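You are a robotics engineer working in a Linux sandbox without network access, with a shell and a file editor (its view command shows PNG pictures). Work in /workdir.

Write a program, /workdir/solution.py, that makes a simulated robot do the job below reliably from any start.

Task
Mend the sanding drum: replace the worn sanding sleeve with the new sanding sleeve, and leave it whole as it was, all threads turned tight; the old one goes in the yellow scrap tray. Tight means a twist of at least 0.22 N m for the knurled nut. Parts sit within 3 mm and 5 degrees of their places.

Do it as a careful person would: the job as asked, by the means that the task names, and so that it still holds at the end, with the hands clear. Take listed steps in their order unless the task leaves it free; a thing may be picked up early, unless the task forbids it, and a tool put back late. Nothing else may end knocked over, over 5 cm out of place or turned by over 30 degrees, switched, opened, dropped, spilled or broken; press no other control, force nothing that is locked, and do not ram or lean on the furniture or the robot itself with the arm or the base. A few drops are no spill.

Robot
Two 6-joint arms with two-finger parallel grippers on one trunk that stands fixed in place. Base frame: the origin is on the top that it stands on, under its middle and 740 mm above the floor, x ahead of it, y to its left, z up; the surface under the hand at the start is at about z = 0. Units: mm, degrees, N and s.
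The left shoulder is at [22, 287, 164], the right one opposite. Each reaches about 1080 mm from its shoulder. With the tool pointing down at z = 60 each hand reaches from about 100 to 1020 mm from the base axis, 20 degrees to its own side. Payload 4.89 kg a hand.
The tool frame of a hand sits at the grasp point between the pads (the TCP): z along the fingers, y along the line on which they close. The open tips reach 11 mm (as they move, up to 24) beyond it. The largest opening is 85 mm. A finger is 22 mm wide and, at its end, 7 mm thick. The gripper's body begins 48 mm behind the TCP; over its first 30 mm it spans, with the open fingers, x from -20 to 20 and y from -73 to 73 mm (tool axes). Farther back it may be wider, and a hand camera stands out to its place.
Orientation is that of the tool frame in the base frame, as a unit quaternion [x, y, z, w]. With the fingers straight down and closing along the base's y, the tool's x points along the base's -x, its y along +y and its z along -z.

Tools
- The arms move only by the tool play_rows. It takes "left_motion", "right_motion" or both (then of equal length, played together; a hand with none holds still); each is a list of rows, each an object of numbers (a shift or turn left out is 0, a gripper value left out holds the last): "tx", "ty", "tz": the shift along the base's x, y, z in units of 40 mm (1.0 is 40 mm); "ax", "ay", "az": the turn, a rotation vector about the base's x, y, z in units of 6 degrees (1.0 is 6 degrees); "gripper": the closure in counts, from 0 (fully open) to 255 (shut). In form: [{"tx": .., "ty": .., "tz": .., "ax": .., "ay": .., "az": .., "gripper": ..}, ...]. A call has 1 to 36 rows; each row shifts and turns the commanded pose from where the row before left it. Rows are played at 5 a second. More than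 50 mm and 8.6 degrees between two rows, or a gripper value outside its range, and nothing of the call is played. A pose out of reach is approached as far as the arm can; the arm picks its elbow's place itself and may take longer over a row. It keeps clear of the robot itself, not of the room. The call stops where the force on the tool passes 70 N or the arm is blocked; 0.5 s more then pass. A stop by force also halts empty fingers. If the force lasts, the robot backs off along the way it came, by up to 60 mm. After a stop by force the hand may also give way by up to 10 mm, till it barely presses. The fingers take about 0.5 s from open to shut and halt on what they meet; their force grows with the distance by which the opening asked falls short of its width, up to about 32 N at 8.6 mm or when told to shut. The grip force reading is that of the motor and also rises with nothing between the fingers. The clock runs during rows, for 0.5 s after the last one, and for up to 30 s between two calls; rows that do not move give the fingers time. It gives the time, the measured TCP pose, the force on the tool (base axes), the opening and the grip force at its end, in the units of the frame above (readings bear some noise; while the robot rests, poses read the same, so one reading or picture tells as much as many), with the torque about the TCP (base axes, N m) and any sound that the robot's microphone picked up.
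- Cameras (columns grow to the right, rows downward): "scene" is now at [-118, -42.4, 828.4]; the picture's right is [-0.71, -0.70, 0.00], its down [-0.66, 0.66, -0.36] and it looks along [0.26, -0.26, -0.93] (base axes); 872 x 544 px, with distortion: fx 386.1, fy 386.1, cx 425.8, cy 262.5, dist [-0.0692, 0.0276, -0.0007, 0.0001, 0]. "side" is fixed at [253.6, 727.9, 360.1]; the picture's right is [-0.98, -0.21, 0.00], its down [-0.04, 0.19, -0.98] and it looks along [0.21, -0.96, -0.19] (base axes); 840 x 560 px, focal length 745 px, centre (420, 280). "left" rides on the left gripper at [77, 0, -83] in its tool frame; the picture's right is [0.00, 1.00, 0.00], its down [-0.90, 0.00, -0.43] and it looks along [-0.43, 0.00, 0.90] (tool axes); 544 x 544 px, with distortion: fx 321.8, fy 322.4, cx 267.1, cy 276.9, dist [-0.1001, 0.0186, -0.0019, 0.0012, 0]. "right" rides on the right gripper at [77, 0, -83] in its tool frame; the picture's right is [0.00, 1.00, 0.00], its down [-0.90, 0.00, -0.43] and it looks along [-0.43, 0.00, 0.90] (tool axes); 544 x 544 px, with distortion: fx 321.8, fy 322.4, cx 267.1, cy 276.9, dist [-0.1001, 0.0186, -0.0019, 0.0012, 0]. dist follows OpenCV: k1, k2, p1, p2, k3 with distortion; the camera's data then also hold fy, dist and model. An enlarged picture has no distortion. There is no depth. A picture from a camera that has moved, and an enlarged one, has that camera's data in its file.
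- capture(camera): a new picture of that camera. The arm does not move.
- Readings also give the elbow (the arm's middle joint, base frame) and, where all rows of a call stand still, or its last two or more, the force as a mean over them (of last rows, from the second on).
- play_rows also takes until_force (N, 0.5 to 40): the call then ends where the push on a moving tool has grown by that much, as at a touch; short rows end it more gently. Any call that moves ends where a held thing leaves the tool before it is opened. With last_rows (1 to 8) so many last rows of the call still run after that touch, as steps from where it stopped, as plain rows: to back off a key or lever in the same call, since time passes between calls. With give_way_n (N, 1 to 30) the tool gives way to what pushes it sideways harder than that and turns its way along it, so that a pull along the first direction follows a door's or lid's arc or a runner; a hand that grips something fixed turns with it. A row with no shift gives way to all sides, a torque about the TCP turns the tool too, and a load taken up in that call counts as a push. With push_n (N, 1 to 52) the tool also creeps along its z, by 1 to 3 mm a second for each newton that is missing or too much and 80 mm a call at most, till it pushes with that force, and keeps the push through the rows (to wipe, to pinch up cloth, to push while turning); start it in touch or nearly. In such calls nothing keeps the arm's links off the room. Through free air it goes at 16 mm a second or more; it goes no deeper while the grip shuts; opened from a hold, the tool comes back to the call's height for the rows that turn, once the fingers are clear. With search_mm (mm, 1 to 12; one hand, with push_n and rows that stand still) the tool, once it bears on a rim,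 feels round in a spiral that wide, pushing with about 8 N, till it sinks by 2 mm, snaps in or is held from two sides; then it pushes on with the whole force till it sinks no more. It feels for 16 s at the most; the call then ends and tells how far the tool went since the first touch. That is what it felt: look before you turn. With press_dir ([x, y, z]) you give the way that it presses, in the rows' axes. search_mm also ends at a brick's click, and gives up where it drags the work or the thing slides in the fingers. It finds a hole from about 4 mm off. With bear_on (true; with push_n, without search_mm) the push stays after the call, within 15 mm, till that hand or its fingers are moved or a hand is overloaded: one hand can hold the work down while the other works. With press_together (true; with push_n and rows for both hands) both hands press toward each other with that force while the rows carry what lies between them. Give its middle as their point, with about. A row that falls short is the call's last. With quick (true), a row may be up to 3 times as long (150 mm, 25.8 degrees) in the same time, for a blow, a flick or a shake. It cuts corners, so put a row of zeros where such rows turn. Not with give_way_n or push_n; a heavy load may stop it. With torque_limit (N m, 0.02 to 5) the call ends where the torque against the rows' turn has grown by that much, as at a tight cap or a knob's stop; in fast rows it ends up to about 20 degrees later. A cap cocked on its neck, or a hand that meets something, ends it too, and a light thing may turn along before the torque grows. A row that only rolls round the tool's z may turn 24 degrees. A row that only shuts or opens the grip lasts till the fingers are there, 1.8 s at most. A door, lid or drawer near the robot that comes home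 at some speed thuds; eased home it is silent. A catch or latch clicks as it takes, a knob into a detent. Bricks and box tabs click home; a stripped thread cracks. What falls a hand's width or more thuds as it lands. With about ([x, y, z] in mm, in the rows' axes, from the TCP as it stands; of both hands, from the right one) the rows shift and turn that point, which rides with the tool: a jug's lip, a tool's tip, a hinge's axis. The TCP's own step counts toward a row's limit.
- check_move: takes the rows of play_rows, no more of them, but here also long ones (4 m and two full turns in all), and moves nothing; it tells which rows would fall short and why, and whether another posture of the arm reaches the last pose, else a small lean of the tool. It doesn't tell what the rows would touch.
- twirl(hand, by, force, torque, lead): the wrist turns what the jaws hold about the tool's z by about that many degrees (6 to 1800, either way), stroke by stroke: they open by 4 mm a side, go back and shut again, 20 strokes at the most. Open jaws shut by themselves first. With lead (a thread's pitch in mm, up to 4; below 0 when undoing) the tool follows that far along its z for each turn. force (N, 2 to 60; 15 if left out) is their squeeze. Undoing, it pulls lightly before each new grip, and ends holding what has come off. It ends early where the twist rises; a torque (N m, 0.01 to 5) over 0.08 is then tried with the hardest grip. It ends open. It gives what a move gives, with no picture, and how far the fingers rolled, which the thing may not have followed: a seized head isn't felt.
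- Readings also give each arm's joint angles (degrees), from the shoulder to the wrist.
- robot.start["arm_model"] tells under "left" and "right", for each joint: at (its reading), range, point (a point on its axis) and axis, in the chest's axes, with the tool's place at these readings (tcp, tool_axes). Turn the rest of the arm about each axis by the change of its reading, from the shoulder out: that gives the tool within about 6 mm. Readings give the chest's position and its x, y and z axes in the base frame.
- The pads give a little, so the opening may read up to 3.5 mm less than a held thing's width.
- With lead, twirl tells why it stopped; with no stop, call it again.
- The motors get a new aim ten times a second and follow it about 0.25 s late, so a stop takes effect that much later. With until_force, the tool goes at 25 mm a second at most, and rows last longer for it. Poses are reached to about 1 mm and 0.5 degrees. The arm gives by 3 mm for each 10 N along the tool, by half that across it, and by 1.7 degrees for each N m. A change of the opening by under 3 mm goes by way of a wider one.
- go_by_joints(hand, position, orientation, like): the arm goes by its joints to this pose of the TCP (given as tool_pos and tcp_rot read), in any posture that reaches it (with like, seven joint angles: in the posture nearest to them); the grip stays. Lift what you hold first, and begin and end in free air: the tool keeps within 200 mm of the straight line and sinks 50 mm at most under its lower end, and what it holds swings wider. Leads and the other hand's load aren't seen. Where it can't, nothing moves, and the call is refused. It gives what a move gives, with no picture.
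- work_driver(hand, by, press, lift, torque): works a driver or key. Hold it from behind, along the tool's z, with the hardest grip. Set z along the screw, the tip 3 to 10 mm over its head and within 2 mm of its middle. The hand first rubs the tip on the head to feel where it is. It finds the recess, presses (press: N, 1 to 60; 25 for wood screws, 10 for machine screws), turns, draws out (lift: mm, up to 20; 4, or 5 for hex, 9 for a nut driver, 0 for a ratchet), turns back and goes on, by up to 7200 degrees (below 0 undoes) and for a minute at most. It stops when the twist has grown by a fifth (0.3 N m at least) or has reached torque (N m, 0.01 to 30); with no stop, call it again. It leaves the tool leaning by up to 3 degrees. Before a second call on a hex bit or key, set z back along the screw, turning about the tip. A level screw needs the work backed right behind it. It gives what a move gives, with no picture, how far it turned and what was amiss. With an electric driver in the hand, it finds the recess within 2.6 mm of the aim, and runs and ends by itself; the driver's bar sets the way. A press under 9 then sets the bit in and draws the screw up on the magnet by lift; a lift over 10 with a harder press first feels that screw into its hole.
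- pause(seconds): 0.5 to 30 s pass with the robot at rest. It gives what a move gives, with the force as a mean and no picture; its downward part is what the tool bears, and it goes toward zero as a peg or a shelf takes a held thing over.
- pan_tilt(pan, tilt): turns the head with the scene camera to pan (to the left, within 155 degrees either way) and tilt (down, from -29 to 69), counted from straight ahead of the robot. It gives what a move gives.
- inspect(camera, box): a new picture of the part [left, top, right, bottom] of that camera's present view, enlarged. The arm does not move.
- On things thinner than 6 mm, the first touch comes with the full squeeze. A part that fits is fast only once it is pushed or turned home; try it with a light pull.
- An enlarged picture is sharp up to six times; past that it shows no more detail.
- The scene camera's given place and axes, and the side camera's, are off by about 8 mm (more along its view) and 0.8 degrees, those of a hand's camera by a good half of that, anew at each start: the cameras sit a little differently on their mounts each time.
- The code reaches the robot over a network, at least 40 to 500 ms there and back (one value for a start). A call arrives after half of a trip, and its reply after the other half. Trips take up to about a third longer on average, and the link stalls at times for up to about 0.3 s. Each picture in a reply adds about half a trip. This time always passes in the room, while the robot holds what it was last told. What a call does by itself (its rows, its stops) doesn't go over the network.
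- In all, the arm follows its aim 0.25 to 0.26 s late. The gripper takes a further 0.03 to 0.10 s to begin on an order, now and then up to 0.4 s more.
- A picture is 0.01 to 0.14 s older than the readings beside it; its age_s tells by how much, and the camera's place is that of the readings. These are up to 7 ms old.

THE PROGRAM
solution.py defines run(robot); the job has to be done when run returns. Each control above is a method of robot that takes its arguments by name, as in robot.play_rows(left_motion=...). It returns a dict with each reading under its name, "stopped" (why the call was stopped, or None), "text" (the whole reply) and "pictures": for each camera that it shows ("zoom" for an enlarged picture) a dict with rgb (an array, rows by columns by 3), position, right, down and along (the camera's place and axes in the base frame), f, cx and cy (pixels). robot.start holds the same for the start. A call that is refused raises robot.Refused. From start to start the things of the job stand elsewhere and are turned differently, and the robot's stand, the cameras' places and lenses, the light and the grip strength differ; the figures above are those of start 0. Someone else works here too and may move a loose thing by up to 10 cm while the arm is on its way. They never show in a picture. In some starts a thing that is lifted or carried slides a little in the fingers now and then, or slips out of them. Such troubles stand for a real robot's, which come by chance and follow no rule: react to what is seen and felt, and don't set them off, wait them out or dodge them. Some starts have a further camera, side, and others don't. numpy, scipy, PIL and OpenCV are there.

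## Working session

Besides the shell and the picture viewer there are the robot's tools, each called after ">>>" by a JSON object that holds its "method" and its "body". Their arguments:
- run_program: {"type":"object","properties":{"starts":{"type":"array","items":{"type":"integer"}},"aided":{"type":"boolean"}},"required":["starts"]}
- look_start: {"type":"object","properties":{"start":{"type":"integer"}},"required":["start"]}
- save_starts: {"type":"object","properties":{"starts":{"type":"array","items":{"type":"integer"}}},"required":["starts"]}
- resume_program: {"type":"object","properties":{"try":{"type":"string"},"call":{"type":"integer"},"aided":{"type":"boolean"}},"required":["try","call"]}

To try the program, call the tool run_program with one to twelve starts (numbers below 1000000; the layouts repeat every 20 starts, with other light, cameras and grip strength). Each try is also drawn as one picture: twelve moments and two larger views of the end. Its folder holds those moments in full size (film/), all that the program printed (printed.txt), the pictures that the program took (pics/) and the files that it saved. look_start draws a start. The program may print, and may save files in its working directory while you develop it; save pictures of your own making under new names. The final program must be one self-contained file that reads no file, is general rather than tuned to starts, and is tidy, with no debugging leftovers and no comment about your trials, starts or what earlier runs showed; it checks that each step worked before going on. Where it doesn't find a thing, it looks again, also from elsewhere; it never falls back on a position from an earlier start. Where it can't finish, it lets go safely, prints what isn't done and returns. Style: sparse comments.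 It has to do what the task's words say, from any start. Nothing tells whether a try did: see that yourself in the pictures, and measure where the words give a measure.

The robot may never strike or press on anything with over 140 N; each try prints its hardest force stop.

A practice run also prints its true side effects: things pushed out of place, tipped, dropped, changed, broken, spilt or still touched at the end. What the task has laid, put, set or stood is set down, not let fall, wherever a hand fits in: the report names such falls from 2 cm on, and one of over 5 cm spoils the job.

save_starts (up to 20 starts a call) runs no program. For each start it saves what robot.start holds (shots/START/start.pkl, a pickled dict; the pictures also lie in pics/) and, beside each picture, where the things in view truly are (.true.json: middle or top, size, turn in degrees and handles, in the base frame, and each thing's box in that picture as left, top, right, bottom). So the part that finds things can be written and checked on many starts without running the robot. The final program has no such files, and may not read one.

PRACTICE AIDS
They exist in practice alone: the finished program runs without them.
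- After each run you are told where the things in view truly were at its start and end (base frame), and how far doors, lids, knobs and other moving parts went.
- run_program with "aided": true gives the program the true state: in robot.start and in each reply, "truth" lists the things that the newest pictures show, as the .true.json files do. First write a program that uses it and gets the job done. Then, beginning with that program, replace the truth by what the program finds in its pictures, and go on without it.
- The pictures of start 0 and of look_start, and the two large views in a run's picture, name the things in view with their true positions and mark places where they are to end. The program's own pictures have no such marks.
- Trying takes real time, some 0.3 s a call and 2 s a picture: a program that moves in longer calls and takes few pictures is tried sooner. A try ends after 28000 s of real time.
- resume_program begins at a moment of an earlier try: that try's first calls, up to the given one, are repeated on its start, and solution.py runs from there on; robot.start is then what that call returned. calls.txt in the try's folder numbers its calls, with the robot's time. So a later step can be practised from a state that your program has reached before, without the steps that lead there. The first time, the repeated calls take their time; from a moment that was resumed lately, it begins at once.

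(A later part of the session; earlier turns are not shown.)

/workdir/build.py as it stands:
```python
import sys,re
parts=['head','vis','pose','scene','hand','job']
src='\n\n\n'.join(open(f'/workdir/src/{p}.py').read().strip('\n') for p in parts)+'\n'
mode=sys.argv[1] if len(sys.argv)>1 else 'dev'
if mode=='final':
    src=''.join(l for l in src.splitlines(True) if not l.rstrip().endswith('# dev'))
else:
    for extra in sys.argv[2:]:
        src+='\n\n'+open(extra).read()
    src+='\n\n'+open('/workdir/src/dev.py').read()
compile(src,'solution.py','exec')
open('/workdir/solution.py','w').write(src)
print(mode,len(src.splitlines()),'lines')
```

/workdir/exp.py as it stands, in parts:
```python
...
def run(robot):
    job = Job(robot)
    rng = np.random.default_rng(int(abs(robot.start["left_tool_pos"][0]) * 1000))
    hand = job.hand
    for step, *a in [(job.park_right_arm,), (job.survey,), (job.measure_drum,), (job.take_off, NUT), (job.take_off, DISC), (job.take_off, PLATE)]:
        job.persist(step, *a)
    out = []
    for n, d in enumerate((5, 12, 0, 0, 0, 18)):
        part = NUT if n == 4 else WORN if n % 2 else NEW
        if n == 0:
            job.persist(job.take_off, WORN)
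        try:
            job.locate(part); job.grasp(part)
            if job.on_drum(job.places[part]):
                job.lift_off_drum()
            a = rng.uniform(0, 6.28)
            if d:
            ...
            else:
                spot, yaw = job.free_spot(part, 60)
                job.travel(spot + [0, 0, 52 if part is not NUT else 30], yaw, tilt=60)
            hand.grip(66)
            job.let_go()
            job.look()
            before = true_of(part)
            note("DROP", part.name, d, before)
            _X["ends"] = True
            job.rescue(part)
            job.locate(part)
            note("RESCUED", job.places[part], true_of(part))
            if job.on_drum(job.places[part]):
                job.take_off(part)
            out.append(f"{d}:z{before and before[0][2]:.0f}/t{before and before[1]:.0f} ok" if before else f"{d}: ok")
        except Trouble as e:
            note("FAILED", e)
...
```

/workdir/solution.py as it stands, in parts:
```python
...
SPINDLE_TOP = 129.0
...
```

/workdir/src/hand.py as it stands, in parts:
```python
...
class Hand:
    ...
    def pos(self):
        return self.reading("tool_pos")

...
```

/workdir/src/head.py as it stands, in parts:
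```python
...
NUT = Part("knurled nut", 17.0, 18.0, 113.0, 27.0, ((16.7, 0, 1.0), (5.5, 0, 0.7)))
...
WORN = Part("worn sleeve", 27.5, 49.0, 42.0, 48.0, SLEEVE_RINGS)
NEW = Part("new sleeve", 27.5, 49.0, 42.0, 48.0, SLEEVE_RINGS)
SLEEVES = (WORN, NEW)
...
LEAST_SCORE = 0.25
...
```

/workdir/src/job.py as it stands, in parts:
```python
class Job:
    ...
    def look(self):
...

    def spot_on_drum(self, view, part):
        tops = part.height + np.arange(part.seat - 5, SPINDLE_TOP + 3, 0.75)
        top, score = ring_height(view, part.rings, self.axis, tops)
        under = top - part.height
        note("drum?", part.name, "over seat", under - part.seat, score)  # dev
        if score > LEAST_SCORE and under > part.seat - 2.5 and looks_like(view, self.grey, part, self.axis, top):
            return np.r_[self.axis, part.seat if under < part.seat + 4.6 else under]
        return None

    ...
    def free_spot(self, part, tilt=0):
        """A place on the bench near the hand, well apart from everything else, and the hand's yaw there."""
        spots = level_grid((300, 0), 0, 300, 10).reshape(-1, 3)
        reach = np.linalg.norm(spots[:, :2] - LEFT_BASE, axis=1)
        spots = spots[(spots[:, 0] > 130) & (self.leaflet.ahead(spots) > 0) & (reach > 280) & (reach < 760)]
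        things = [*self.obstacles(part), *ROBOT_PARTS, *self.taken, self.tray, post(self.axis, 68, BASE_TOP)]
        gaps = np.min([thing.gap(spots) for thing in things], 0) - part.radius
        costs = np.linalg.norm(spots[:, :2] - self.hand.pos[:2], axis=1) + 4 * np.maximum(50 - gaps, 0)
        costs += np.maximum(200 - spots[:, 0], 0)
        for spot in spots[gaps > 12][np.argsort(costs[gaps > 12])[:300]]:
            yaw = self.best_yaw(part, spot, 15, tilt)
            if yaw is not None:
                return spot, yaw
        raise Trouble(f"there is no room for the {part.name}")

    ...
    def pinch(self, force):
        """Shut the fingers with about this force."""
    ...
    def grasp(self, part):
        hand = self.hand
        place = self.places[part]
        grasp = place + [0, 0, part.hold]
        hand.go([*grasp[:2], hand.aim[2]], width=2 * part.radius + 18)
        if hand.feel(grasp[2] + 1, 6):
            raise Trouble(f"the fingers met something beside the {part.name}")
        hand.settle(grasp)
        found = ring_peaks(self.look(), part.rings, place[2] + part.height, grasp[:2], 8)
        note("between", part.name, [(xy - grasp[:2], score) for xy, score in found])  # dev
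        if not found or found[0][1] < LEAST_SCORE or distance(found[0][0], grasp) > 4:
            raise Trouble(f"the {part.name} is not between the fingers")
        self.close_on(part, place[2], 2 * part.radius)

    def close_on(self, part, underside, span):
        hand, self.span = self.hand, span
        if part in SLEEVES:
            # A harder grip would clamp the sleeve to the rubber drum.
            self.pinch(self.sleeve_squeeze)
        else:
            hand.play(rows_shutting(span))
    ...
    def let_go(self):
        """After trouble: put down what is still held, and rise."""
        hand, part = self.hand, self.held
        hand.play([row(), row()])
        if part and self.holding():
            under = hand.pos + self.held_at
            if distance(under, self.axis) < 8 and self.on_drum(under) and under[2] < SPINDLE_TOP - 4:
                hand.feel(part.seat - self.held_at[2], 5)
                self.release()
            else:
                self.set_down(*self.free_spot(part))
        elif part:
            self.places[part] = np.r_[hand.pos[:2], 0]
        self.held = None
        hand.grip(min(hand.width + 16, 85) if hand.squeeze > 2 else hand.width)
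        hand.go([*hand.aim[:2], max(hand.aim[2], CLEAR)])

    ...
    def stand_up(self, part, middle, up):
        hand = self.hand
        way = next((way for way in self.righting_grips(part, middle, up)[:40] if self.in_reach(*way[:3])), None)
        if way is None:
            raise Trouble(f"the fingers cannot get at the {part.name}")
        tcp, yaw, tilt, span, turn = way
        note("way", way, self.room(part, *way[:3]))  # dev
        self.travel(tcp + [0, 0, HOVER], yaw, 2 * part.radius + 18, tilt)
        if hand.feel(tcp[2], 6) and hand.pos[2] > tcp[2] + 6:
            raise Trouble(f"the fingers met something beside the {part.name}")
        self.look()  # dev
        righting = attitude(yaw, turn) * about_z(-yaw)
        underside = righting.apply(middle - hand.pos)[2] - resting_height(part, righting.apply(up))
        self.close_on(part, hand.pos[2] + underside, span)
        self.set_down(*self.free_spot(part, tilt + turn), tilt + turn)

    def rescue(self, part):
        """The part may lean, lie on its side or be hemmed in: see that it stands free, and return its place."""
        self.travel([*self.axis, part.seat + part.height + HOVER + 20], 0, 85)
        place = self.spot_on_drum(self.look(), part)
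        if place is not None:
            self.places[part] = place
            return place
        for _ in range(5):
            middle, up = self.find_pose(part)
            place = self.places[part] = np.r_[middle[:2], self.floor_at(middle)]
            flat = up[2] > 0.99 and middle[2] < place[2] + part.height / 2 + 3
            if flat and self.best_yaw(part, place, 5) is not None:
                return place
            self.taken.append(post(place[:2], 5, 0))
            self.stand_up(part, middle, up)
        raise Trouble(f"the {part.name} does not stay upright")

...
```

```bash
cd /workdir; python3 - <<'E'
def sub(path, pairs):
    s=open(path).read()
    for a,b in pairs:
        assert s.count(a)==1,(path,a)
        s=s.replace(a,b)
    open(path,'w').write(s)
sub('src/job.py',[
('def spot_on_drum(self, view, part):','def spot_on_drum(self, view, part, least=LEAST_SCORE):'),
('if score > LEAST_SCORE and under > part.seat - 2.5','if score > least and under > part.seat - 2.5'),
('''        place = self.spot_on_drum(self.look(), part)
''','''        # The bare rubber drum has one of a sleeve's two rings.
        place = self.spot_on_drum(self.look(), part, 0.45 if part in SLEEVES else LEAST_SCORE)
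'''),
('''        for spot in spots[gaps > 12][np.argsort(costs[gaps > 12])[:300]]:
''','''        ranked = spots[gaps > 12][np.argsort(costs[gaps > 12])]
        for spot in [*ranked[:100], *ranked[100::4]]:
'''),
('''        self.close_on(part, place[2], 2 * part.radius)

    def close_on(self, part, underside, span):
        hand, self.span = self.hand, span
        if part in SLEEVES:
            # A harder grip would clamp the sleeve to the rubber drum.
            self.pinch(self.sleeve_squeeze)
''','''        # A hard grip would clamp a sleeve to the rubber drum.
        self.close_on(part, place[2], 2 * part.radius, self.sleeve_squeeze if part in SLEEVES else None)

    def close_on(self, part, underside, span, force=None):
        hand, self.span = self.hand, span
        if force:
            self.pinch(force)
'''),
('self.close_on(part, hand.pos[2] + underside, span)','self.close_on(part, hand.pos[2] + underside, span, 18 if part in SLEEVES else None)'),
])
s=open('exp.py').read()
s=s.replace('(5, 12, 0, 0, 0, 18)','(5, 18, 0, 0, 0, 16)').replace('_X["ends"] = True','_X["ends"] = n == 2')
s=s.replace('part = NUT if n == 4 else WORN if n % 2 else NEW','part = WORN if n % 2 else NEW')
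open('exp.py','w').write(s)
E
python3 build.py dev exp.py
```

```text
dev 1242 lines
```

>>> {"method": "run_program", "body": {"starts": [6,8,4,11,0,10], "aided": true}}

```text
start 6: the program ran to its end; ended at 293 s after 151 calls; force stops 0; side effects: none; picture: runs/027_start6/film.png
truly, at the start (base frame, mm): new sanding sleeve middle [306.0, -83.0, 25.0], turned -76.0 degrees; pressure plate middle [300.0, 82.0, 97.0], turned -90.0 degrees; guide disc middle [300.0, 82.0, 107.0], turned -90.0 degrees; knurled nut middle [300.0, 82.0, 122.0], turned -90.0 degrees; worn sanding sleeve middle [300.0, 82.0, 67.0], turned -90.0 degrees; drum scrap top [320.0, -218.0, 4.0], turned -90.0 degrees; leaflet middle [492.0, 117.0, 133.0], turned -90.0 degrees; yellow scrap tray middle [320.0, -218.0, 15.0], turned -90.0 degrees
truly, at the end (base frame, mm): rubber drum middle [300.0, 82.0, 67.0], turned -142.0 degrees; new sanding sleeve middle [301.0, 77.0, 107.0], turned -127.0 degrees; pressure plate middle [190.0, 170.0, 5.0], turned -90.0 degrees; guide disc middle [301.0, 230.0, 6.0], turned -90.0 degrees; knurled nut middle [199.0, -11.0, 9.0], turned -43.0 degrees; worn sanding sleeve middle [160.0, 70.0, 25.0], turned -120.0 degrees; drum scrap top [320.0, -218.0, 4.0], turned -90.0 degrees; leaflet middle [492.0, 117.0, 133.0], turned -90.0 degrees; yellow scrap tray middle [320.0, -218.0, 15.0], turned -90.0 degrees
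['5: FAIL the part slipped out of the fingers']
t 293.4 calls 151

start 8: the program ran to its end; ended at 469 s after 251 calls; force stops 0; side effects: drum sleeve is still touched; picture: runs/027_start8/film.png
truly, at the start (base frame, mm): new sanding sleeve middle [188.0, -118.0, 25.0], turned 101.0 degrees; pressure plate middle [200.0, 32.0, 97.0], turned -90.0 degrees; guide disc middle [200.0, 32.0, 107.0], turned -90.0 degrees; knurled nut middle [200.0, 32.0, 122.0], turned -90.0 degrees; worn sanding sleeve middle [200.0, 32.0, 67.0], turned -90.0 degrees; drum scrap top [220.0, -268.0, 4.0], turned -90.0 degrees; leaflet middle [437.0, 140.0, 133.0], turned -96.0 degrees
truly, at the end (base frame, mm): rubber drum middle [200.0, 32.0, 67.0], turned -92.0 degrees; new sanding sleeve middle [190.0, -116.0, 157.0], turned 40.0 degrees; pressure plate middle [171.0, 160.0, 5.0], turned -90.0 degrees; guide disc middle [261.0, -70.0, 6.0], turned -105.0 degrees; knurled nut middle [247.0, 161.0, 9.0], turned -46.0 degrees; worn sanding sleeve middle [282.0, 110.0, 25.0], turned 65.0 degrees; drum scrap top [220.0, -268.0, 4.0], turned -90.0 degrees; yellow scrap tray middle [220.0, -268.0, 15.0], turned -90.0 degrees; leaflet middle [437.0, 140.0, 133.0], turned -96.0 degrees
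['5:z108/t28 ok', '18:z116/t3 ok', '0: FAIL the arm did not get there (it fell short)']
t 468.5 calls 251

start 4: the program ran to its end; ended at 974 s after 436 calls; force stops 0; side effects: none; picture: runs/027_start4/film.png
truly, at the start (base frame, mm): new sanding sleeve middle [241.0, -184.0, 25.0], turned 172.0 degrees; pressure plate middle [350.0, -18.0, 97.0], turned -90.0 degrees; guide disc middle [350.0, -18.0, 107.0], turned -90.0 degrees; knurled nut middle [350.0, -18.0, 122.0], turned -90.0 degrees; worn sanding sleeve middle [350.0, -18.0, 67.0], turned -90.0 degrees; drum scrap top [370.0, -318.0, 4.0], turned -90.0 degrees; leaflet middle [578.0, 50.0, 133.0], turned -88.0 degrees; yellow scrap tray middle [370.0, -318.0, 15.0], turned -90.0 degrees
truly, at the end (base frame, mm): rubber drum middle [350.0, -18.0, 67.0], turned -96.0 degrees; new sanding sleeve middle [141.0, -210.0, 25.0], turned 118.0 degrees; pressure plate middle [210.0, 20.0, 5.0], turned -90.0 degrees; guide disc middle [282.0, 110.0, 6.0], turned -90.0 degrees; knurled nut middle [379.0, -151.0, 9.0], turned -62.0 degrees; worn sanding sleeve middle [290.0, -149.0, 25.0], turned 82.0 degrees; drum scrap top [370.0, -318.0, 4.0], turned -90.0 degrees; yellow scrap tray middle [370.0, -318.0, 15.0], turned -90.0 degrees; leaflet middle [578.0, 50.0, 133.0], turned -88.0 degrees
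['5:z107/t28 ok', '18:z116/t4 ok', '0:z27/t90 ok', '0:z27/t90 ok', '0:z27/t90 ok', '16:z114/t9 ok']
t 972.9 calls 436

start 11: the program ran to its end; ended at 1072 s after 454 calls; force stops 0; side effects: none; picture: runs/027_start11/film.png
truly, at the start (base frame, mm): new sanding sleeve middle [185.0, 50.0, 25.0], turned -125.0 degrees; pressure plate middle [300.0, 82.0, 97.0], turned -90.0 degrees; guide disc middle [300.0, 82.0, 107.0], turned -90.0 degrees; knurled nut middle [300.0, 82.0, 122.0], turned -90.0 degrees; worn sanding sleeve middle [300.0, 82.0, 67.0], turned -90.0 degrees; drum scrap top [320.0, -218.0, 4.0], turned -90.0 degrees; leaflet middle [541.0, 114.0, 133.0], turned -96.0 degrees; yellow scrap tray middle [320.0, -218.0, 15.0], turned -90.0 degrees
truly, at the end (base frame, mm): rubber drum middle [300.0, 82.0, 67.0], turned -88.0 degrees; new sanding sleeve middle [242.0, -18.0, 25.0], turned -105.0 degrees; pressure plate middle [260.0, 220.0, 5.0], turned -90.0 degrees; guide disc middle [330.0, -60.0, 6.0], turned -90.0 degrees; knurled nut middle [372.0, 200.0, 9.0], turned -76.0 degrees; worn sanding sleeve middle [343.0, 292.0, 25.0], turned -91.0 degrees; drum scrap top [320.0, -218.0, 4.0], turned -90.0 degrees; leaflet middle [541.0, 114.0, 133.0], turned -96.0 degrees
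['5:z108/t27 ok', '18:z115/t5 ok', '0:z27/t90 ok', '0:z27/t90 ok', '0:z27/t90 ok', '16:z110/t157 ok']
t 1071.0 calls 454

start 0: the program ran to its end; ended at 1155 s after 522 calls; force stops 0; side effects: none; picture: runs/027_start0/film.png
truly, at the start (base frame, mm): new sanding sleeve middle [213.0, -61.0, 25.0], turned 165.0 degrees; pressure plate middle [250.0, 32.0, 97.0], turned -90.0 degrees; guide disc middle [250.0, 32.0, 107.0], turned -90.0 degrees; knurled nut middle [250.0, 32.0, 122.0], turned -90.0 degrees; worn sanding sleeve middle [250.0, 32.0, 67.0], turned -90.0 degrees; drum scrap top [270.0, -268.0, 4.0], turned -90.0 degrees; leaflet middle [441.0, -13.0, 133.0], turned -91.0 degrees; yellow scrap tray middle [270.0, -268.0, 15.0], turned -90.0 degrees
truly, at the end (base frame, mm): rubber drum middle [250.0, 32.0, 67.0], turned 136.0 degrees; new sanding sleeve middle [198.0, -85.0, 25.0], turned -125.0 degrees; pressure plate middle [280.0, -130.0, 5.0], turned -150.0 degrees; guide disc middle [280.0, 160.0, 6.0], turned -90.0 degrees; knurled nut middle [199.0, 160.0, 9.0], turned -58.0 degrees; worn sanding sleeve middle [289.0, 250.0, 25.0], turned -107.0 degrees; drum scrap top [276.0, -270.0, 4.0], turned -93.0 degrees; leaflet middle [441.0, -13.0, 133.0], turned -91.0 degrees
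['5:z108/t27 ok', '18:z108/t27 ok', '0:z27/t90 ok', '0:z27/t90 ok', '0:z27/t90 ok', '16:z115/t5 ok']
t 1154.0 calls 522

start 10: the program ran to its end; ended at 867 s after 454 calls; force stops 0; side effects: none; picture: runs/027_start10/film.png
truly, at the start (base frame, mm): new sanding sleeve middle [290.0, -48.0, 25.0], turned 66.0 degrees; pressure plate middle [300.0, 82.0, 97.0], turned -90.0 degrees; guide disc middle [300.0, 82.0, 107.0], turned -90.0 degrees; knurled nut middle [300.0, 82.0, 122.0], turned -90.0 degrees; worn sanding sleeve middle [300.0, 82.0, 67.0], turned -90.0 degrees; drum scrap top [320.0, -218.0, 4.0], turned -90.0 degrees; leaflet middle [503.0, 177.0, 133.0], turned -89.0 degrees; yellow scrap tray middle [320.0, -218.0, 15.0], turned -90.0 degrees
truly, at the end (base frame, mm): new sanding sleeve middle [190.0, -269.0, 25.0], turned 140.0 degrees; pressure plate middle [170.0, 149.0, 5.0], turned -90.0 degrees; guide disc middle [181.0, 0.0, 6.0], turned -135.0 degrees; knurled nut middle [249.0, 209.0, 9.0], turned -71.0 degrees; worn sanding sleeve middle [307.0, 290.0, 25.0], turned 98.0 degrees; drum scrap top [320.0, -218.0, 4.0], turned -90.0 degrees; leaflet middle [503.0, 177.0, 133.0], turned -89.0 degrees
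['5:z108/t27 ok', '18:z116/t3 ok', '0:z27/t90 ok', '0:z27/t90 ok', '0:z27/t90 ok', '16:z110/t22 ok']
t 866.7 calls 454
```

```bash
cd /workdir; echo ==6; grep -A9 "^way" runs/027_start6/log.txt | cut -c1-200 | sed 's/pressure=.*//'; echo ==8; tail -7 runs/027_start8/log.txt | cut -c1-420; grep -E "^(DROP|way|ENDS)" runs/027_start8/log.txt | tail -4; echo ==0; grep -E "^(DROP|way|ENDS)" runs/027_start0/log.txt | cut -c1-90; grep -o "yellow=[^ ]*" runs/027_start0/log.txt | uniq -c; grep -o "rubber=[^ ]*" runs/027_start0/log.txt | uniq -c | tr '\n' ' '
```

```text
==6
way [[290.35 74.61 121.00] 40 5 55.00 27.26] -2.82
  #146 play_ left_mo=13 t=284.8 p=290.7 73.8 180.3 e=-0.2 4.9 39.9 F=0.1 -0.7 0.2 Mz=0.02 w=73.3 ff=0.1  
  #147 play_ left_mo=17 until_f=6 t=288.7 p=290.6 73.7 119.1 e=-0.2 4.9 39.9 F=0.2 -0.4 0.1 Mz=-0.03 w=73.3 ff=0.1  
PIC 39 rubber=[300,82,67]/-90/0 new=[290,74,108]/-77/27 
  #149 play_ left_mo=2 t=290.1 p=290.7 74.0 119.9 e=-0.1 5.3 39.9 F=-0.8 1.7 1.1 Mz=0.0 w=53.5 ff=17.8  
check every row is in reach
  #151 play_ left_mo=27 t=293.4 p=295.8 42.4 180.0 e=2.1 0.2 -60.8 F=-0.2 0.5 -0.4 Mz=-0.04 w=48.3 ff=0.1 stopped in row 12 (left hand): the held thing left the tool; the commanded pose is now the mea
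FAILED the part slipped out of the fingers
==8
check left hand would fall short: row 5, 6 (row 5: the arm would meet the robot's body; short by 0.0 mm and 21.0 degrees; no clear posture reaches the last pose from here; it does with the tool turned by [7
check left hand would fall short: row 5, 6 (row 5: the arm would meet the other arm; short by 0.0 mm and 14.0 degrees; no clear posture reaches the last pose from here; it does with the tool turned by [1.0,
check left hand would fall short: row 5, 6 (row 5: the arm would meet the other arm; short by 0.0 mm and 21.0 degrees; no clear posture reaches the last pose from here; it does with the tool turned by [-21.
check every row is in reach
  #251 play_ left_mo=35 t=468.5 p=170.1 -120.9 169.2 e=-0.7 59.9 -165.5 F=0.4 0.8 0.1 Mz=0.01 w=53.6 ff=8.7  [left hand out of reach, approached as far as the arm can: row 29 (row 29: the arm would meet the robot's body; short by 25.0 mm and 0.0 degrees)]
miss [0.10 -0.90 117.20]
FAILED the arm did not get there (it fell short)
DROP new sleeve 5 [[207.00 44.00 108.00] 28]
way [[206.57 44.33 121.20] -105 0 55.00 26.43] -1.83
DROP worn sleeve 18 [[220.00 34.00 116.00] 3]
way [[219.89 34.28 129.22] -165 0 55.00 2.34] 3.64
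==0
way [[119.54 -50.26 35.52] -180 -25 55.00 0.03] 11.89
DROP new sleeve 5 [[254.00 45.00 108.00] 27]
way [[253.31 42.83 119.62] -110 10 55.00 26.69] -2.28
DROP worn sleeve 18 [[237.00 28.00 108.00] 27]
way [[237.87 28.50 120.96] 15 5 55.00 27.57] -2.63
DROP new sleeve 0 [[171.00 -130.00 27.00] 90]
ENDS
way [[170.90 -129.86 53.81] -75 0 49.00 0] 43.45
way [[138.44 -207.50 38.74] -105 -10 55.00 70.00] 27.91
DROP worn sleeve 0 [[136.00 112.00 27.00] 90]
way [[135.56 109.62 39.62] 90 -10 55.00 70.00] 24.07
DROP new sleeve 0 [[180.00 -175.00 27.00] 90]
way [[178.04 -174.83 37.59] -5 -10 55.00 70.00] 29.61
DROP worn sleeve 16 [[254.00 51.00 115.00] 5]
way [[254.77 50.82 127.71] -95 0 55.00 5.86] 2.53
     99 yellow=[270,-268,15]/-90/0
     23 yellow=[276,-270,15]/-93/0
      3 rubber=[250,32,67]/-90/0      23 rubber=[250,32,67]/-91/0      14 rubber=[250,32,67]/-90/0      50 rubber=[250,32,67]/136/0 
```

```bash
cd /workdir; python3 - <<'E'
def sub(path, pairs):
    s=open(path).read()
    for a,b in pairs:
        assert s.count(a)==1,(path,a)
        s=s.replace(a,b)
    open(path,'w').write(s)
sub('src/job.py',[
('''        # A hard grip would clamp a sleeve to the rubber drum.
        self.close_on(part, place[2], 2 * part.radius, self.sleeve_squeeze if part in SLEEVES else None)

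    def close_on(self, part, underside, span, force=None):
        hand, self.span = self.hand, span
        if force:
            self.pinch(force)
''','''        self.close_on(part, place[2], 2 * part.radius)

    def close_on(self, part, underside, span):
        hand, self.span = self.hand, span
        if part in SLEEVES:
            # A harder grip would clamp the sleeve to the rubber drum.
            self.pinch(self.sleeve_squeeze)
'''),
('self.close_on(part, hand.pos[2] + underside, span, 18 if part in SLEEVES else None)','self.close_on(part, hand.pos[2] + underside, span)'),
])
E
cp exp.py exp_cocked.py; python3 build.py dev
```

```text
dev 1188 lines
```

>>> {"method": "run_program", "body": {"starts": [92,93,94,95,96,97,98,99,75,76,77,78], "aided": true}}

```text
start 92: the program ran to its end; ended at 539 s after 225 calls; force stops 0; side effects: none; picture: runs/028_start92/film.png
truly, at the start (base frame, mm): new sanding sleeve middle [355.0, -51.0, 25.0], turned -6.0 degrees; pressure plate middle [300.0, 82.0, 97.0], turned -90.0 degrees; guide disc middle [300.0, 82.0, 107.0], turned -90.0 degrees; knurled nut middle [300.0, 82.0, 122.0], turned -90.0 degrees; worn sanding sleeve middle [300.0, 82.0, 67.0], turned -90.0 degrees; drum scrap top [320.0, -218.0, 4.0], turned -90.0 degrees; leaflet middle [512.0, 41.0, 133.0], turned -92.0 degrees; yellow scrap tray middle [320.0, -218.0, 15.0], turned -90.0 degrees
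truly, at the end (base frame, mm): new sanding sleeve middle [300.0, 82.0, 67.0], turned -8.0 degrees; pressure plate middle [300.0, 82.0, 96.0], turned -90.0 degrees; guide disc middle [300.0, 82.0, 107.0], turned -90.0 degrees; knurled nut middle [300.0, 82.0, 122.0], turned 28.0 degrees; worn sanding sleeve middle [321.0, -219.0, 29.0], turned -90.0 degrees; drum scrap top [320.0, -218.0, 4.0], turned -90.0 degrees; leaflet middle [512.0, 41.0, 133.0], turned -92.0 degrees; yellow scrap tray middle [320.0, -218.0, 15.0], turned -90.0 degrees
The new sleeve is on the drum, the nut is tight and the worn sleeve is in the tray.
t 538.6 calls 225

start 93: the program ran to its end; ended at 484 s after 241 calls; force stops 0; side effects: none; picture: runs/028_start93/film.png
truly, at the start (base frame, mm): new sanding sleeve middle [303.0, -31.0, 25.0], turned -86.0 degrees; pressure plate middle [350.0, 82.0, 97.0], turned -90.0 degrees; guide disc middle [350.0, 82.0, 107.0], turned -90.0 degrees; knurled nut middle [350.0, 82.0, 122.0], turned -90.0 degrees; worn sanding sleeve middle [350.0, 82.0, 67.0], turned -90.0 degrees; drum scrap top [370.0, -218.0, 4.0], turned -90.0 degrees; leaflet middle [583.0, 63.0, 133.0], turned -89.0 degrees; yellow scrap tray middle [370.0, -218.0, 15.0], turned -90.0 degrees
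truly, at the end (base frame, mm): new sanding sleeve middle [350.0, 82.0, 67.0], turned -99.0 degrees; pressure plate middle [350.0, 82.0, 96.0], turned -90.0 degrees; guide disc middle [350.0, 82.0, 107.0], turned -90.0 degrees; knurled nut middle [350.0, 82.0, 122.0], turned 26.0 degrees; worn sanding sleeve middle [370.0, -219.0, 29.0], turned -90.0 degrees; leaflet middle [583.0, 63.0, 133.0], turned -89.0 degrees; yellow scrap tray middle [370.0, -218.0, 15.0], turned -90.0 degrees
The new sleeve is on the drum, the nut is tight and the worn sleeve is in the tray.
t 483.8 calls 241

start 94: the program ran to its end; ended at 669 s after 271 calls; force stops 0; side effects: none; picture: runs/028_start94/film.png
truly, at the start (base frame, mm): new sanding sleeve middle [170.0, -26.0, 25.0], turned 124.0 degrees; pressure plate middle [250.0, 82.0, 97.0], turned -90.0 degrees; guide disc middle [250.0, 82.0, 107.0], turned -90.0 degrees; knurled nut middle [250.0, 82.0, 122.0], turned -90.0 degrees; worn sanding sleeve middle [250.0, 82.0, 67.0], turned -90.0 degrees; leaflet middle [492.0, 87.0, 133.0], turned -96.0 degrees; yellow scrap tray middle [270.0, -218.0, 15.0], turned -90.0 degrees
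truly, at the end (base frame, mm): new sanding sleeve middle [250.0, 82.0, 67.0], turned 80.0 degrees; pressure plate middle [250.0, 82.0, 96.0], turned -106.0 degrees; guide disc middle [250.0, 82.0, 107.0], turned -90.0 degrees; knurled nut middle [250.0, 82.0, 122.0], turned -69.0 degrees; worn sanding sleeve middle [272.0, -219.0, 29.0], turned -90.0 degrees; leaflet middle [492.0, 87.0, 133.0], turned -96.0 degrees; yellow scrap tray middle [270.0, -218.0, 15.0], turned -90.0 degrees
#161 t=395.4 TROUBLE put_on the pressure plate is not between the fingers
The new sleeve is on the drum, the nut is tight and the worn sleeve is in the tray.
t 669.2 calls 271

start 95: the program ran to its end; ended at 534 s after 234 calls; force stops 0; side effects: none; picture: runs/028_start95/film.png
truly, at the start (base frame, mm): new sanding sleeve middle [232.0, -151.0, 25.0], turned -51.0 degrees; pressure plate middle [350.0, 82.0, 97.0], turned -90.0 degrees; guide disc middle [350.0, 82.0, 107.0], turned -90.0 degrees; knurled nut middle [350.0, 82.0, 122.0], turned -90.0 degrees; worn sanding sleeve middle [350.0, 82.0, 67.0], turned -90.0 degrees; drum scrap top [370.0, -218.0, 4.0], turned -90.0 degrees; leaflet middle [548.0, 145.0, 133.0], turned -93.0 degrees; yellow scrap tray middle [370.0, -218.0, 15.0], turned -90.0 degrees
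truly, at the end (base frame, mm): new sanding sleeve middle [350.0, 81.0, 67.0], turned -47.0 degrees; pressure plate middle [350.0, 82.0, 96.0], turned -90.0 degrees; guide disc middle [350.0, 82.0, 107.0], turned -90.0 degrees; knurled nut middle [350.0, 82.0, 122.0], turned 29.0 degrees; worn sanding sleeve middle [371.0, -219.0, 29.0], turned -90.0 degrees; drum scrap top [370.0, -218.0, 4.0], turned -90.0 degrees; leaflet middle [548.0, 145.0, 133.0], turned -93.0 degrees; yellow scrap tray middle [370.0, -218.0, 15.0], turned -90.0 degrees
The new sleeve is on the drum, the nut is tight and the worn sleeve is in the tray.
t 533.8 calls 234

start 96: the program ran to its end; ended at 502 s after 234 calls; force stops 0; side effects: none; picture: runs/028_start96/film.png
truly, at the start (base frame, mm): new sanding sleeve middle [443.0, 115.0, 25.0], turned 158.0 degrees; pressure plate middle [350.0, 82.0, 97.0], turned -90.0 degrees; guide disc middle [350.0, 82.0, 107.0], turned -90.0 degrees; knurled nut middle [350.0, 82.0, 122.0], turned -90.0 degrees; worn sanding sleeve middle [350.0, 82.0, 67.0], turned -90.0 degrees; drum scrap top [370.0, -218.0, 4.0], turned -90.0 degrees; leaflet middle [608.0, 107.0, 133.0], turned -91.0 degrees; yellow scrap tray middle [370.0, -218.0, 15.0], turned -90.0 degrees
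truly, at the end (base frame, mm): new sanding sleeve middle [349.0, 82.0, 67.0], turned 171.0 degrees; pressure plate middle [350.0, 82.0, 96.0], turned -90.0 degrees; guide disc middle [350.0, 82.0, 107.0], turned -90.0 degrees; knurled nut middle [350.0, 82.0, 122.0], turned 27.0 degrees; worn sanding sleeve middle [370.0, -219.0, 29.0], turned -90.0 degrees; drum scrap top [370.0, -218.0, 4.0], turned -90.0 degrees; leaflet middle [608.0, 107.0, 133.0], turned -91.0 degrees; yellow scrap tray middle [370.0, -218.0, 15.0], turned -90.0 degrees
The new sleeve is on the drum, the nut is tight and the worn sleeve is in the tray.
t 502.3 calls 234

start 97: the program ran to its end; ended at 486 s after 244 calls; force stops 0; side effects: none; picture: runs/028_start97/film.png
truly, at the start (base frame, mm): new sanding sleeve middle [429.0, 120.0, 25.0], turned -93.0 degrees; pressure plate middle [350.0, 82.0, 97.0], turned -90.0 degrees; guide disc middle [350.0, 82.0, 107.0], turned -90.0 degrees; knurled nut middle [350.0, 82.0, 122.0], turned -90.0 degrees; worn sanding sleeve middle [350.0, 82.0, 67.0], turned -90.0 degrees; leaflet middle [598.0, 137.0, 133.0], turned -89.0 degrees; yellow scrap tray middle [285.0, -152.0, 15.0], turned 2.0 degrees
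truly, at the end (base frame, mm): new sanding sleeve middle [350.0, 82.0, 67.0], turned -80.0 degrees; pressure plate middle [350.0, 82.0, 96.0], turned -90.0 degrees; guide disc middle [350.0, 82.0, 107.0], turned -90.0 degrees; knurled nut middle [350.0, 82.0, 122.0], turned 25.0 degrees; worn sanding sleeve middle [285.0, -153.0, 29.0], turned 180.0 degrees; leaflet middle [598.0, 137.0, 133.0], turned -89.0 degrees; yellow scrap tray middle [285.0, -152.0, 15.0], turned 2.0 degrees
The new sleeve is on the drum, the nut is tight and the worn sleeve is in the tray.
t 486.5 calls 244

start 98: the program ran to its end; ended at 571 s after 250 calls; force stops 0; side effects: none; picture: runs/028_start98/film.png
truly, at the start (base frame, mm): new sanding sleeve middle [168.0, 21.0, 25.0], turned -179.0 degrees; pressure plate middle [300.0, 82.0, 97.0], turned -90.0 degrees; guide disc middle [300.0, 82.0, 107.0], turned -90.0 degrees; knurled nut middle [300.0, 82.0, 122.0], turned -90.0 degrees; worn sanding sleeve middle [300.0, 82.0, 67.0], turned -90.0 degrees; drum scrap top [320.0, -218.0, 4.0], turned -90.0 degrees; leaflet middle [519.0, 160.0, 133.0], turned -89.0 degrees; yellow scrap tray middle [320.0, -218.0, 15.0], turned -90.0 degrees
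truly, at the end (base frame, mm): new sanding sleeve middle [300.0, 82.0, 67.0], turned -135.0 degrees; pressure plate middle [300.0, 82.0, 96.0], turned -90.0 degrees; guide disc middle [300.0, 82.0, 107.0], turned -90.0 degrees; knurled nut middle [300.0, 82.0, 122.0], turned 82.0 degrees; worn sanding sleeve middle [319.0, -216.0, 29.0], turned -90.0 degrees; drum scrap top [320.0, -218.0, 4.0], turned -90.0 degrees; leaflet middle [519.0, 160.0, 133.0], turned -89.0 degrees; yellow scrap tray middle [320.0, -218.0, 15.0], turned -90.0 degrees
#52 t=129.5 TROUBLE take_off the part slipped out of the fingers
The new sleeve is on the drum, the nut is tight and the worn sleeve is in the tray.
t 570.8 calls 250

start 99: the program ran to its end; ended at 581 s after 240 calls; force stops 0; side effects: none; picture: runs/028_start99/film.png
truly, at the start (base frame, mm): new sanding sleeve middle [443.0, -18.0, 25.0], turned -105.0 degrees; pressure plate middle [350.0, 32.0, 97.0], turned -90.0 degrees; guide disc middle [350.0, 32.0, 107.0], turned -90.0 degrees; knurled nut middle [350.0, 32.0, 122.0], turned -90.0 degrees; worn sanding sleeve middle [350.0, 32.0, 67.0], turned -90.0 degrees; drum scrap top [328.0, -193.0, 4.0], turned -112.0 degrees; leaflet middle [605.0, 13.0, 133.0], turned -93.0 degrees; yellow scrap tray middle [328.0, -193.0, 15.0], turned -112.0 degrees
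truly, at the end (base frame, mm): new sanding sleeve middle [350.0, 32.0, 67.0], turned -118.0 degrees; pressure plate middle [350.0, 32.0, 96.0], turned -90.0 degrees; guide disc middle [350.0, 32.0, 107.0], turned -90.0 degrees; knurled nut middle [350.0, 32.0, 122.0], turned 24.0 degrees; worn sanding sleeve middle [327.0, -192.0, 29.0], turned -90.0 degrees; drum scrap top [328.0, -193.0, 4.0], turned -112.0 degrees; leaflet middle [605.0, 13.0, 133.0], turned -93.0 degrees; yellow scrap tray middle [328.0, -193.0, 15.0], turned -112.0 degrees
The new sleeve is on the drum, the nut is tight and the worn sleeve is in the tray.
t 580.4 calls 240

start 75: the program ran to its end; ended at 566 s after 235 calls; force stops 0; side effects: none; picture: runs/028_start75/film.png
truly, at the start (base frame, mm): new sanding sleeve middle [232.0, -151.0, 25.0], turned -51.0 degrees; pressure plate middle [350.0, 82.0, 97.0], turned -90.0 degrees; guide disc middle [350.0, 82.0, 107.0], turned -90.0 degrees; knurled nut middle [350.0, 82.0, 122.0], turned -90.0 degrees; worn sanding sleeve middle [350.0, 82.0, 67.0], turned -90.0 degrees; drum scrap top [370.0, -218.0, 4.0], turned -90.0 degrees; leaflet middle [548.0, 145.0, 133.0], turned -93.0 degrees; yellow scrap tray middle [370.0, -218.0, 15.0], turned -90.0 degrees
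truly, at the end (base frame, mm): new sanding sleeve middle [351.0, 82.0, 67.0], turned -47.0 degrees; pressure plate middle [350.0, 82.0, 96.0], turned -90.0 degrees; guide disc middle [350.0, 82.0, 107.0], turned -90.0 degrees; knurled nut middle [350.0, 82.0, 122.0], turned 28.0 degrees; worn sanding sleeve middle [371.0, -219.0, 29.0], turned -90.0 degrees; leaflet middle [548.0, 145.0, 133.0], turned -93.0 degrees; yellow scrap tray middle [370.0, -218.0, 15.0], turned -90.0 degrees
The new sleeve is on the drum, the nut is tight and the worn sleeve is in the tray.
t 565.4 calls 235

start 76: the program ran to its end; ended at 502 s after 247 calls; force stops 0; side effects: none; picture: runs/028_start76/film.png
truly, at the start (base frame, mm): new sanding sleeve middle [443.0, 115.0, 25.0], turned 158.0 degrees; pressure plate middle [350.0, 82.0, 97.0], turned -90.0 degrees; guide disc middle [350.0, 82.0, 107.0], turned -90.0 degrees; knurled nut middle [350.0, 82.0, 122.0], turned -90.0 degrees; worn sanding sleeve middle [350.0, 82.0, 67.0], turned -90.0 degrees; drum scrap top [370.0, -218.0, 4.0], turned -90.0 degrees; leaflet middle [608.0, 107.0, 133.0], turned -91.0 degrees; yellow scrap tray middle [370.0, -218.0, 15.0], turned -90.0 degrees
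truly, at the end (base frame, mm): new sanding sleeve middle [350.0, 82.0, 67.0], turned 153.0 degrees; pressure plate middle [350.0, 82.0, 96.0], turned -90.0 degrees; guide disc middle [350.0, 82.0, 107.0], turned -90.0 degrees; knurled nut middle [350.0, 82.0, 122.0], turned 27.0 degrees; worn sanding sleeve middle [370.0, -220.0, 29.0], turned -90.0 degrees; leaflet middle [608.0, 107.0, 133.0], turned -91.0 degrees; yellow scrap tray middle [370.0, -218.0, 15.0], turned -90.0 degrees
#124 t=242.8 TROUBLE put_on the new sleeve is not between the fingers
The new sleeve is on the drum, the nut is tight and the worn sleeve is in the tray.
t 501.8 calls 247

start 77: the program ran to its end; ended at 592 s after 251 calls; force stops 0; side effects: none; picture: runs/028_start77/film.png
truly, at the start (base frame, mm): new sanding sleeve middle [429.0, 120.0, 25.0], turned -93.0 degrees; pressure plate middle [350.0, 82.0, 97.0], turned -90.0 degrees; guide disc middle [350.0, 82.0, 107.0], turned -90.0 degrees; knurled nut middle [350.0, 82.0, 122.0], turned -90.0 degrees; worn sanding sleeve middle [350.0, 82.0, 67.0], turned -90.0 degrees; drum scrap top [285.0, -152.0, 4.0], turned 2.0 degrees; leaflet middle [598.0, 137.0, 133.0], turned -89.0 degrees; yellow scrap tray middle [285.0, -152.0, 15.0], turned 2.0 degrees
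truly, at the end (base frame, mm): new sanding sleeve middle [350.0, 82.0, 67.0], turned -80.0 degrees; pressure plate middle [350.0, 82.0, 96.0], turned -90.0 degrees; guide disc middle [350.0, 82.0, 107.0], turned -120.0 degrees; knurled nut middle [350.0, 82.0, 122.0], turned 35.0 degrees; worn sanding sleeve middle [287.0, -152.0, 29.0], turned -150.0 degrees; drum scrap top [285.0, -152.0, 4.0], turned 2.0 degrees; leaflet middle [598.0, 137.0, 133.0], turned -89.0 degrees; yellow scrap tray middle [285.0, -152.0, 15.0], turned 2.0 degrees
#208 t=383.5 TROUBLE put_on the knurled nut does not go on
#211 t=386.0 TROUBLE put_on the part slipped out of the fingers
The new sleeve is on the drum, the nut is tight and the worn sleeve is in the tray.
t 591.7 calls 251

start 78: the program ran to its end; ended at 530 s after 247 calls; force stops 0; side effects: none; picture: runs/028_start78/film.png
truly, at the start (base frame, mm): new sanding sleeve middle [168.0, 21.0, 25.0], turned -179.0 degrees; pressure plate middle [300.0, 82.0, 97.0], turned -90.0 degrees; guide disc middle [300.0, 82.0, 107.0], turned -90.0 degrees; knurled nut middle [300.0, 82.0, 122.0], turned -90.0 degrees; worn sanding sleeve middle [300.0, 82.0, 67.0], turned -90.0 degrees; drum scrap top [320.0, -218.0, 4.0], turned -90.0 degrees; leaflet middle [519.0, 160.0, 133.0], turned -89.0 degrees
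truly, at the end (base frame, mm): new sanding sleeve middle [300.0, 82.0, 67.0], turned -135.0 degrees; pressure plate middle [300.0, 82.0, 96.0], turned -92.0 degrees; guide disc middle [300.0, 82.0, 107.0], turned -90.0 degrees; knurled nut middle [300.0, 82.0, 122.0], turned 25.0 degrees; worn sanding sleeve middle [319.0, -219.0, 29.0], turned -90.0 degrees; drum scrap top [320.0, -218.0, 4.0], turned -90.0 degrees; leaflet middle [519.0, 160.0, 133.0], turned -89.0 degrees; yellow scrap tray middle [320.0, -218.0, 15.0], turned -90.0 degrees
The new sleeve is on the drum, the nut is tight and the worn sleeve is in the tray.
t 529.5 calls 247
```

```bash
cd /workdir; for d in runs/028*; do echo -n "${d##*start} "; grep -h TORQUE $d/log.txt; done; sed -n '/STEP put on the knurled/,/STEP tighten/p' runs/028_start77/log.txt | sed 's/rubber=.*knurled=/knurled=/; s/new=.*knurled=/knurled=/; s/ worn=.*//' | cut -c1-330 | sed -n 9,48p
```

```text
75 TORQUE [28.00 [0.22 True -1.04 28.00] [0.30 True -1.51 28.00] [0.40 True -17.95 28.00]]
76 TORQUE [27.00 [0.22 True -0.45 27.00] [0.30 True -0.20 27.00] [0.40 True -18.75 27.00]]
77 TORQUE [34.00 [0.22 True -1.76 36.00] [0.30 True -8.80 36.00] [0.40 True -10.66 35.00]]
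78 TORQUE [25.00 [0.22 True -0.34 25.00] [0.30 True -0.45 25.00] [0.40 True -20.82 25.00]]
92 TORQUE [28.00 [0.22 True -0.45 28.00] [0.30 True -0.57 28.00] [0.40 True -17.94 27.00]]
93 TORQUE [26.00 [0.22 True -0.57 26.00] [0.30 True -19.56 26.00] [0.40 True -20.24 26.00]]
94 TORQUE [-69.00 [0.22 True -0.56 -69.00] [0.30 True -25.07 -69.00] [0.40 True -0.34 -69.00]]
95 TORQUE [29.00 [0.22 True -0.68 29.00] [0.30 True -2.34 29.00] [0.40 True -15.99 29.00]]
96 TORQUE [27.00 [0.22 True -0.57 27.00] [0.30 True -0.34 27.00] [0.40 True -18.98 27.00]]
97 TORQUE [26.00 [0.22 True -0.45 26.00] [0.30 True 0.27 26.00] [0.40 True -21.62 25.00]]
98 TORQUE [82.00 [0.22 True -0.68 82.00] [0.30 True 0.02 82.00] [0.40 True -24.61 82.00]]
99 TORQUE [24.00 [0.22 True 0.02 24.00] [0.30 True -0.20 24.00] [0.40 True -21.28 24.00]]
  #193 play_ left_mo=13 until_f=6 t=353.2 p=229.8 17.0 29.2 e=0.0 0.1 0.3 F=0.2 -0.1 -0.3 Mz=0.02 w=52.3 ff=0.0  
  #194 play_ left_mo=2 t=354.2 p=234.0 18.5 26.5 e=0.0 0.1 0.3 F=-0.1 -0.3 0.7 Mz=-0.01 w=52.3 ff=0.0  
  #195 play_ left_mo=2 t=355.2 p=233.3 19.6 28.0 e=0.0 0.1 0.3 F=0.3 0.2 -0.5 Mz=0.01 w=52.3 ff=0.0  
  #196 play_ left_mo=2 t=356.2 p=232.4 19.1 28.1 e=0.0 0.1 0.3 F=0.2 -0.1 0.2 Mz=-0.01 w=52.3 ff=0.1  
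PIC 43 knurled=[233,19,9]/-74/0
between knurled nut [[[0.08 -0.39] 0.63]]
  #198 play_ left_mo=4 t=358.4 p=232.5 19.1 28.1 e=0.0 0.1 0.3 F=0.5 0.1 0.9 Mz=0.01 w=33.1 ff=38.7  
  #199 play_ left_mo=19 t=362.8 p=349.0 79.1 174.0 e=0.1 -0.1 0.3 F=-0.2 0.1 -1.8 Mz=0.02 w=33.1 ff=39.4  
miss [-0.94 -3.22 1.90]
PIC 44 knurled=[350,79,155]/-74/0
hold knurled nut [[[0.62 -0.12] 0.50]]
  #201 play_ left_mo=12 t=365.9 p=349.0 79.5 174.0 e=-0.0 0.1 132.7 F=-0.8 -1.2 -1.5 Mz=0.0 w=33.1 ff=39.2  
  #202 play_ left_mo=3 t=367.1 p=349.7 82.8 161.4 e=0.0 0.3 132.7 F=-0.6 -0.5 -1.8 Mz=0.0 w=33.1 ff=38.8  
  #203 play_ left_mo=5 until_f=4 t=368.1 p=350.0 82.3 160.1 e=-0.0 0.1 132.7 F=-0.1 -0.1 0.0 Mz=0.02 w=33.1 ff=38.4 stopped in row 2 (left hand): the force on the tool changed by as much as was asked; the commanded pose now lies on the row's line, as far along as the tool got 
slide knurled nut [0.06 -0.02 10.00]
  #204 play_ left_mo=2 push_n=7 search_=4 t=372.5 p=350.1 81.7 154.6 e=0.0 0.8 132.7 F=-0.3 -0.4 0.1 Mz=0.02 w=33.1 ff=38.6 stopped in row 2 (left hand): it sank and bears again, or is held from two sides; the commanded pose is now the measured one [the left tool went since the first touch: [-0.2, 0.1, -0.1]]
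searched knurled nut [0.16 -0.62 4.50] [0.04 0.77 -0.00]
  #205 play_ left_mo=4 until_f=4 t=373.5 p=350.1 81.7 154.6 e=0.0 0.8 132.7 F=-0.3 0.6 -0.4 Mz=0.02 w=33.1 ff=39.0 stopped in row 2 (left hand): the force on the tool changed by as much as was asked; the commanded pose now lies on the row's line, as far along as the tool got 
slide knurled nut [0.16 -0.62 4.50]
  #206 play_ left_mo=2 push_n=7 search_=4 t=377.6 p=350.3 81.5 154.4 e=-0.2 0.1 132.7 F=0.3 0.9 1.0 Mz=-0.02 w=33.1 ff=38.9 stopped in row 2 (left hand): it sank and bears again, or is held from two sides; the commanded pose is now the measured one [the left tool went since the first touch: [0.1, -0.1, -0.1]]
searched knurled nut [0.36 -0.82 4.30] [-0.15 0.06 0.00]
  #207 play_ left_mo=4 until_f=4 t=378.6 p=350.3 81.5 154.4 e=-0.1 0.2 132.7 F=0.6 0.3 0.1 Mz=0.06 w=33.1 ff=39.4 stopped in row 2 (left hand): the force on the tool changed by as much as was asked; the commanded pose now lies on the row's line, as far along as the tool got 
slide knurled nut [0.36 -0.82 4.30]
  #208 play_ left_mo=2 push_n=7 search_=4 t=383.5 p=350.4 81.4 154.3 e=0.0 -0.1 132.7 F=0.0 -0.7 0.2 Mz=0.0 w=33.1 ff=39.0 stopped in row 2 (left hand): it sank and bears again, or is held from two sides; the commanded pose is now the measured one [the left tool went since the first touch: [0.1, -0.1, -0.1]]
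searched knurled nut [0.46 -0.92 4.20] [0.05 -0.10 0.00]
TROUBLE put_on the knurled nut does not go on
  #209 play_ left_mo=2 t=384.5 p=350.4 81.4 154.3 e=0.0 -0.1 132.7 F=0.0 -0.1 0.0 Mz=0.02 w=33.1 ff=38.9  
check every row is in reach
  #211 play_ left_mo=21 t=386.0 p=350.1 81.8 172.0 e=-0.2 0.3 125.7 F=-0.1 -0.3 -0.7 Mz=-0.03 w=0.4 ff=32.2 stopped in row 4 (left hand): the held thing left the tool; the commanded pose is now the measured one 
TROUBLE put_on the part slipped out of the fingers
  #212 play_ left_mo=2 t=387.0 p=350.0 81.7 171.9 e=-0.1 0.2 125.6 F=-1.1 -0.8 -0.7 Mz=0.01 w=0.4 ff=32.2  
  #213 play_ left_mo=1 t=387.9 p=350.0 81.8 171.8 e=-0.1 0.2 125.6 F=-0.3 0.9 -0.1 Mz=0.01 w=15.8 ff=0.0  
  #214 play_ left_mo=3 t=389.1 p=350.0 81.8 171.8 e=-0.1 0.2 125.6 F=-0.4 -1.1 0.9 Mz=-0.05 w=15.8 ff=0.0  
  #215 play_ left_mo=12 t=392.1 p=350.6 84.5 210.8 e=0.3 -0.1 -0.2 F=-0.2 -0.5 0.5 Mz=-0.03 w=85.3 ff=0.0  
PIC 45 knurled=[350,82,131]/58/0
drum? knurled nut over seat 10.00 0.68
   hsv 41.23 0.61 1.31
  #217 play_ left_mo=3 t=393.9 p=350.0 83.3 201.2 e=0.3 -0.1 -0.2 F=0.7 0.3 -0.3 Mz=0.0 w=85.3 ff=0.1  
PIC 46 knurled=[350,82,131]/58/0
drum? knurled nut over seat 10.00 0.66
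```

```bash
cd /workdir; grep -oh "heard: [^]]*" runs/024*/log.txt runs/028*/log.txt | sort | uniq -c; grep -h "twirl" runs/024*/log.txt runs/028*/log.txt | sed 's/.*ff=[0-9.]* //; s/\[fingers.*//' | sort | uniq -c
python3 - <<'E'
s=open('/workdir/src/job.py').read()
assert s.count('under[2] < SPINDLE_TOP - 4')==1
open('/workdir/src/job.py','w').write(s.replace('under[2] < SPINDLE_TOP - 4','under[2] < SPINDLE_TOP - 2'))
E
python3 build.py final; python3 -m pyflakes solution.py 2>&1 | head; python3 -m pycodestyle --max-line-length=130 solution.py 2>&1 | head; awk 'length>120{print FILENAME": "FNR": "length}' solution.py | wc -l;  awk 'length>120{print FNR": "$0}' solution.py
```

```text
      2 heard: thud
      4  
     24 the twist at the wrist rose to the torque asked for 
final 1075 lines
python3.13: No module named pyflakes
python3.13: No module named pycodestyle
9
155:             marks += [(pic, view.project([*xy, level])) for xy, _ in ring_peaks(view, STACK_RINGS, STACK_TOP, axis, reach)]
177:     for radius, start, end, shown in [(outer, low, top, True)] + [(COLLAR_RADIUS, -top, low, along < low)] * (part is NUT):
564:         poses = LOOKOUTS if near is None else ((np.clip(near[0], 230, 420), np.clip(near[1], -260, 200), 330),) + LOOKOUTS
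648:         things = [self.leaflet, self.base, *self.tray.walls(), post(self.axis, 28, RUBBER_TOP), post(self.axis, 6, SPINDLE_TOP)]
649:         return things + [post(p[:2], part.radius, p[2] + part.height) for part, p in self.places.items() if part is not without]
691:             while self.leaflet and self.leaflet.gap(np.linspace([*hand.aim[:2], level - 48], [*goal[:2], level - 48])).min() < 70:
835:                 ways.append((merit - abs(tilt + turn) / 16, tcp, yaw, tilt, part.height if by_ends else 2 * part.radius, turn))
881:             if hand.play(hand.rows_rolling(high, turned[2] - hand.aim[2]) + hand.rows_to(turned + [0, 0, 3.5]) + [row()]):
909:             hand.play([row(width=44)] + hand.rows_rolling(high) + rows_shutting(self.span)[:2] + [row(width=29.7), row()])
```

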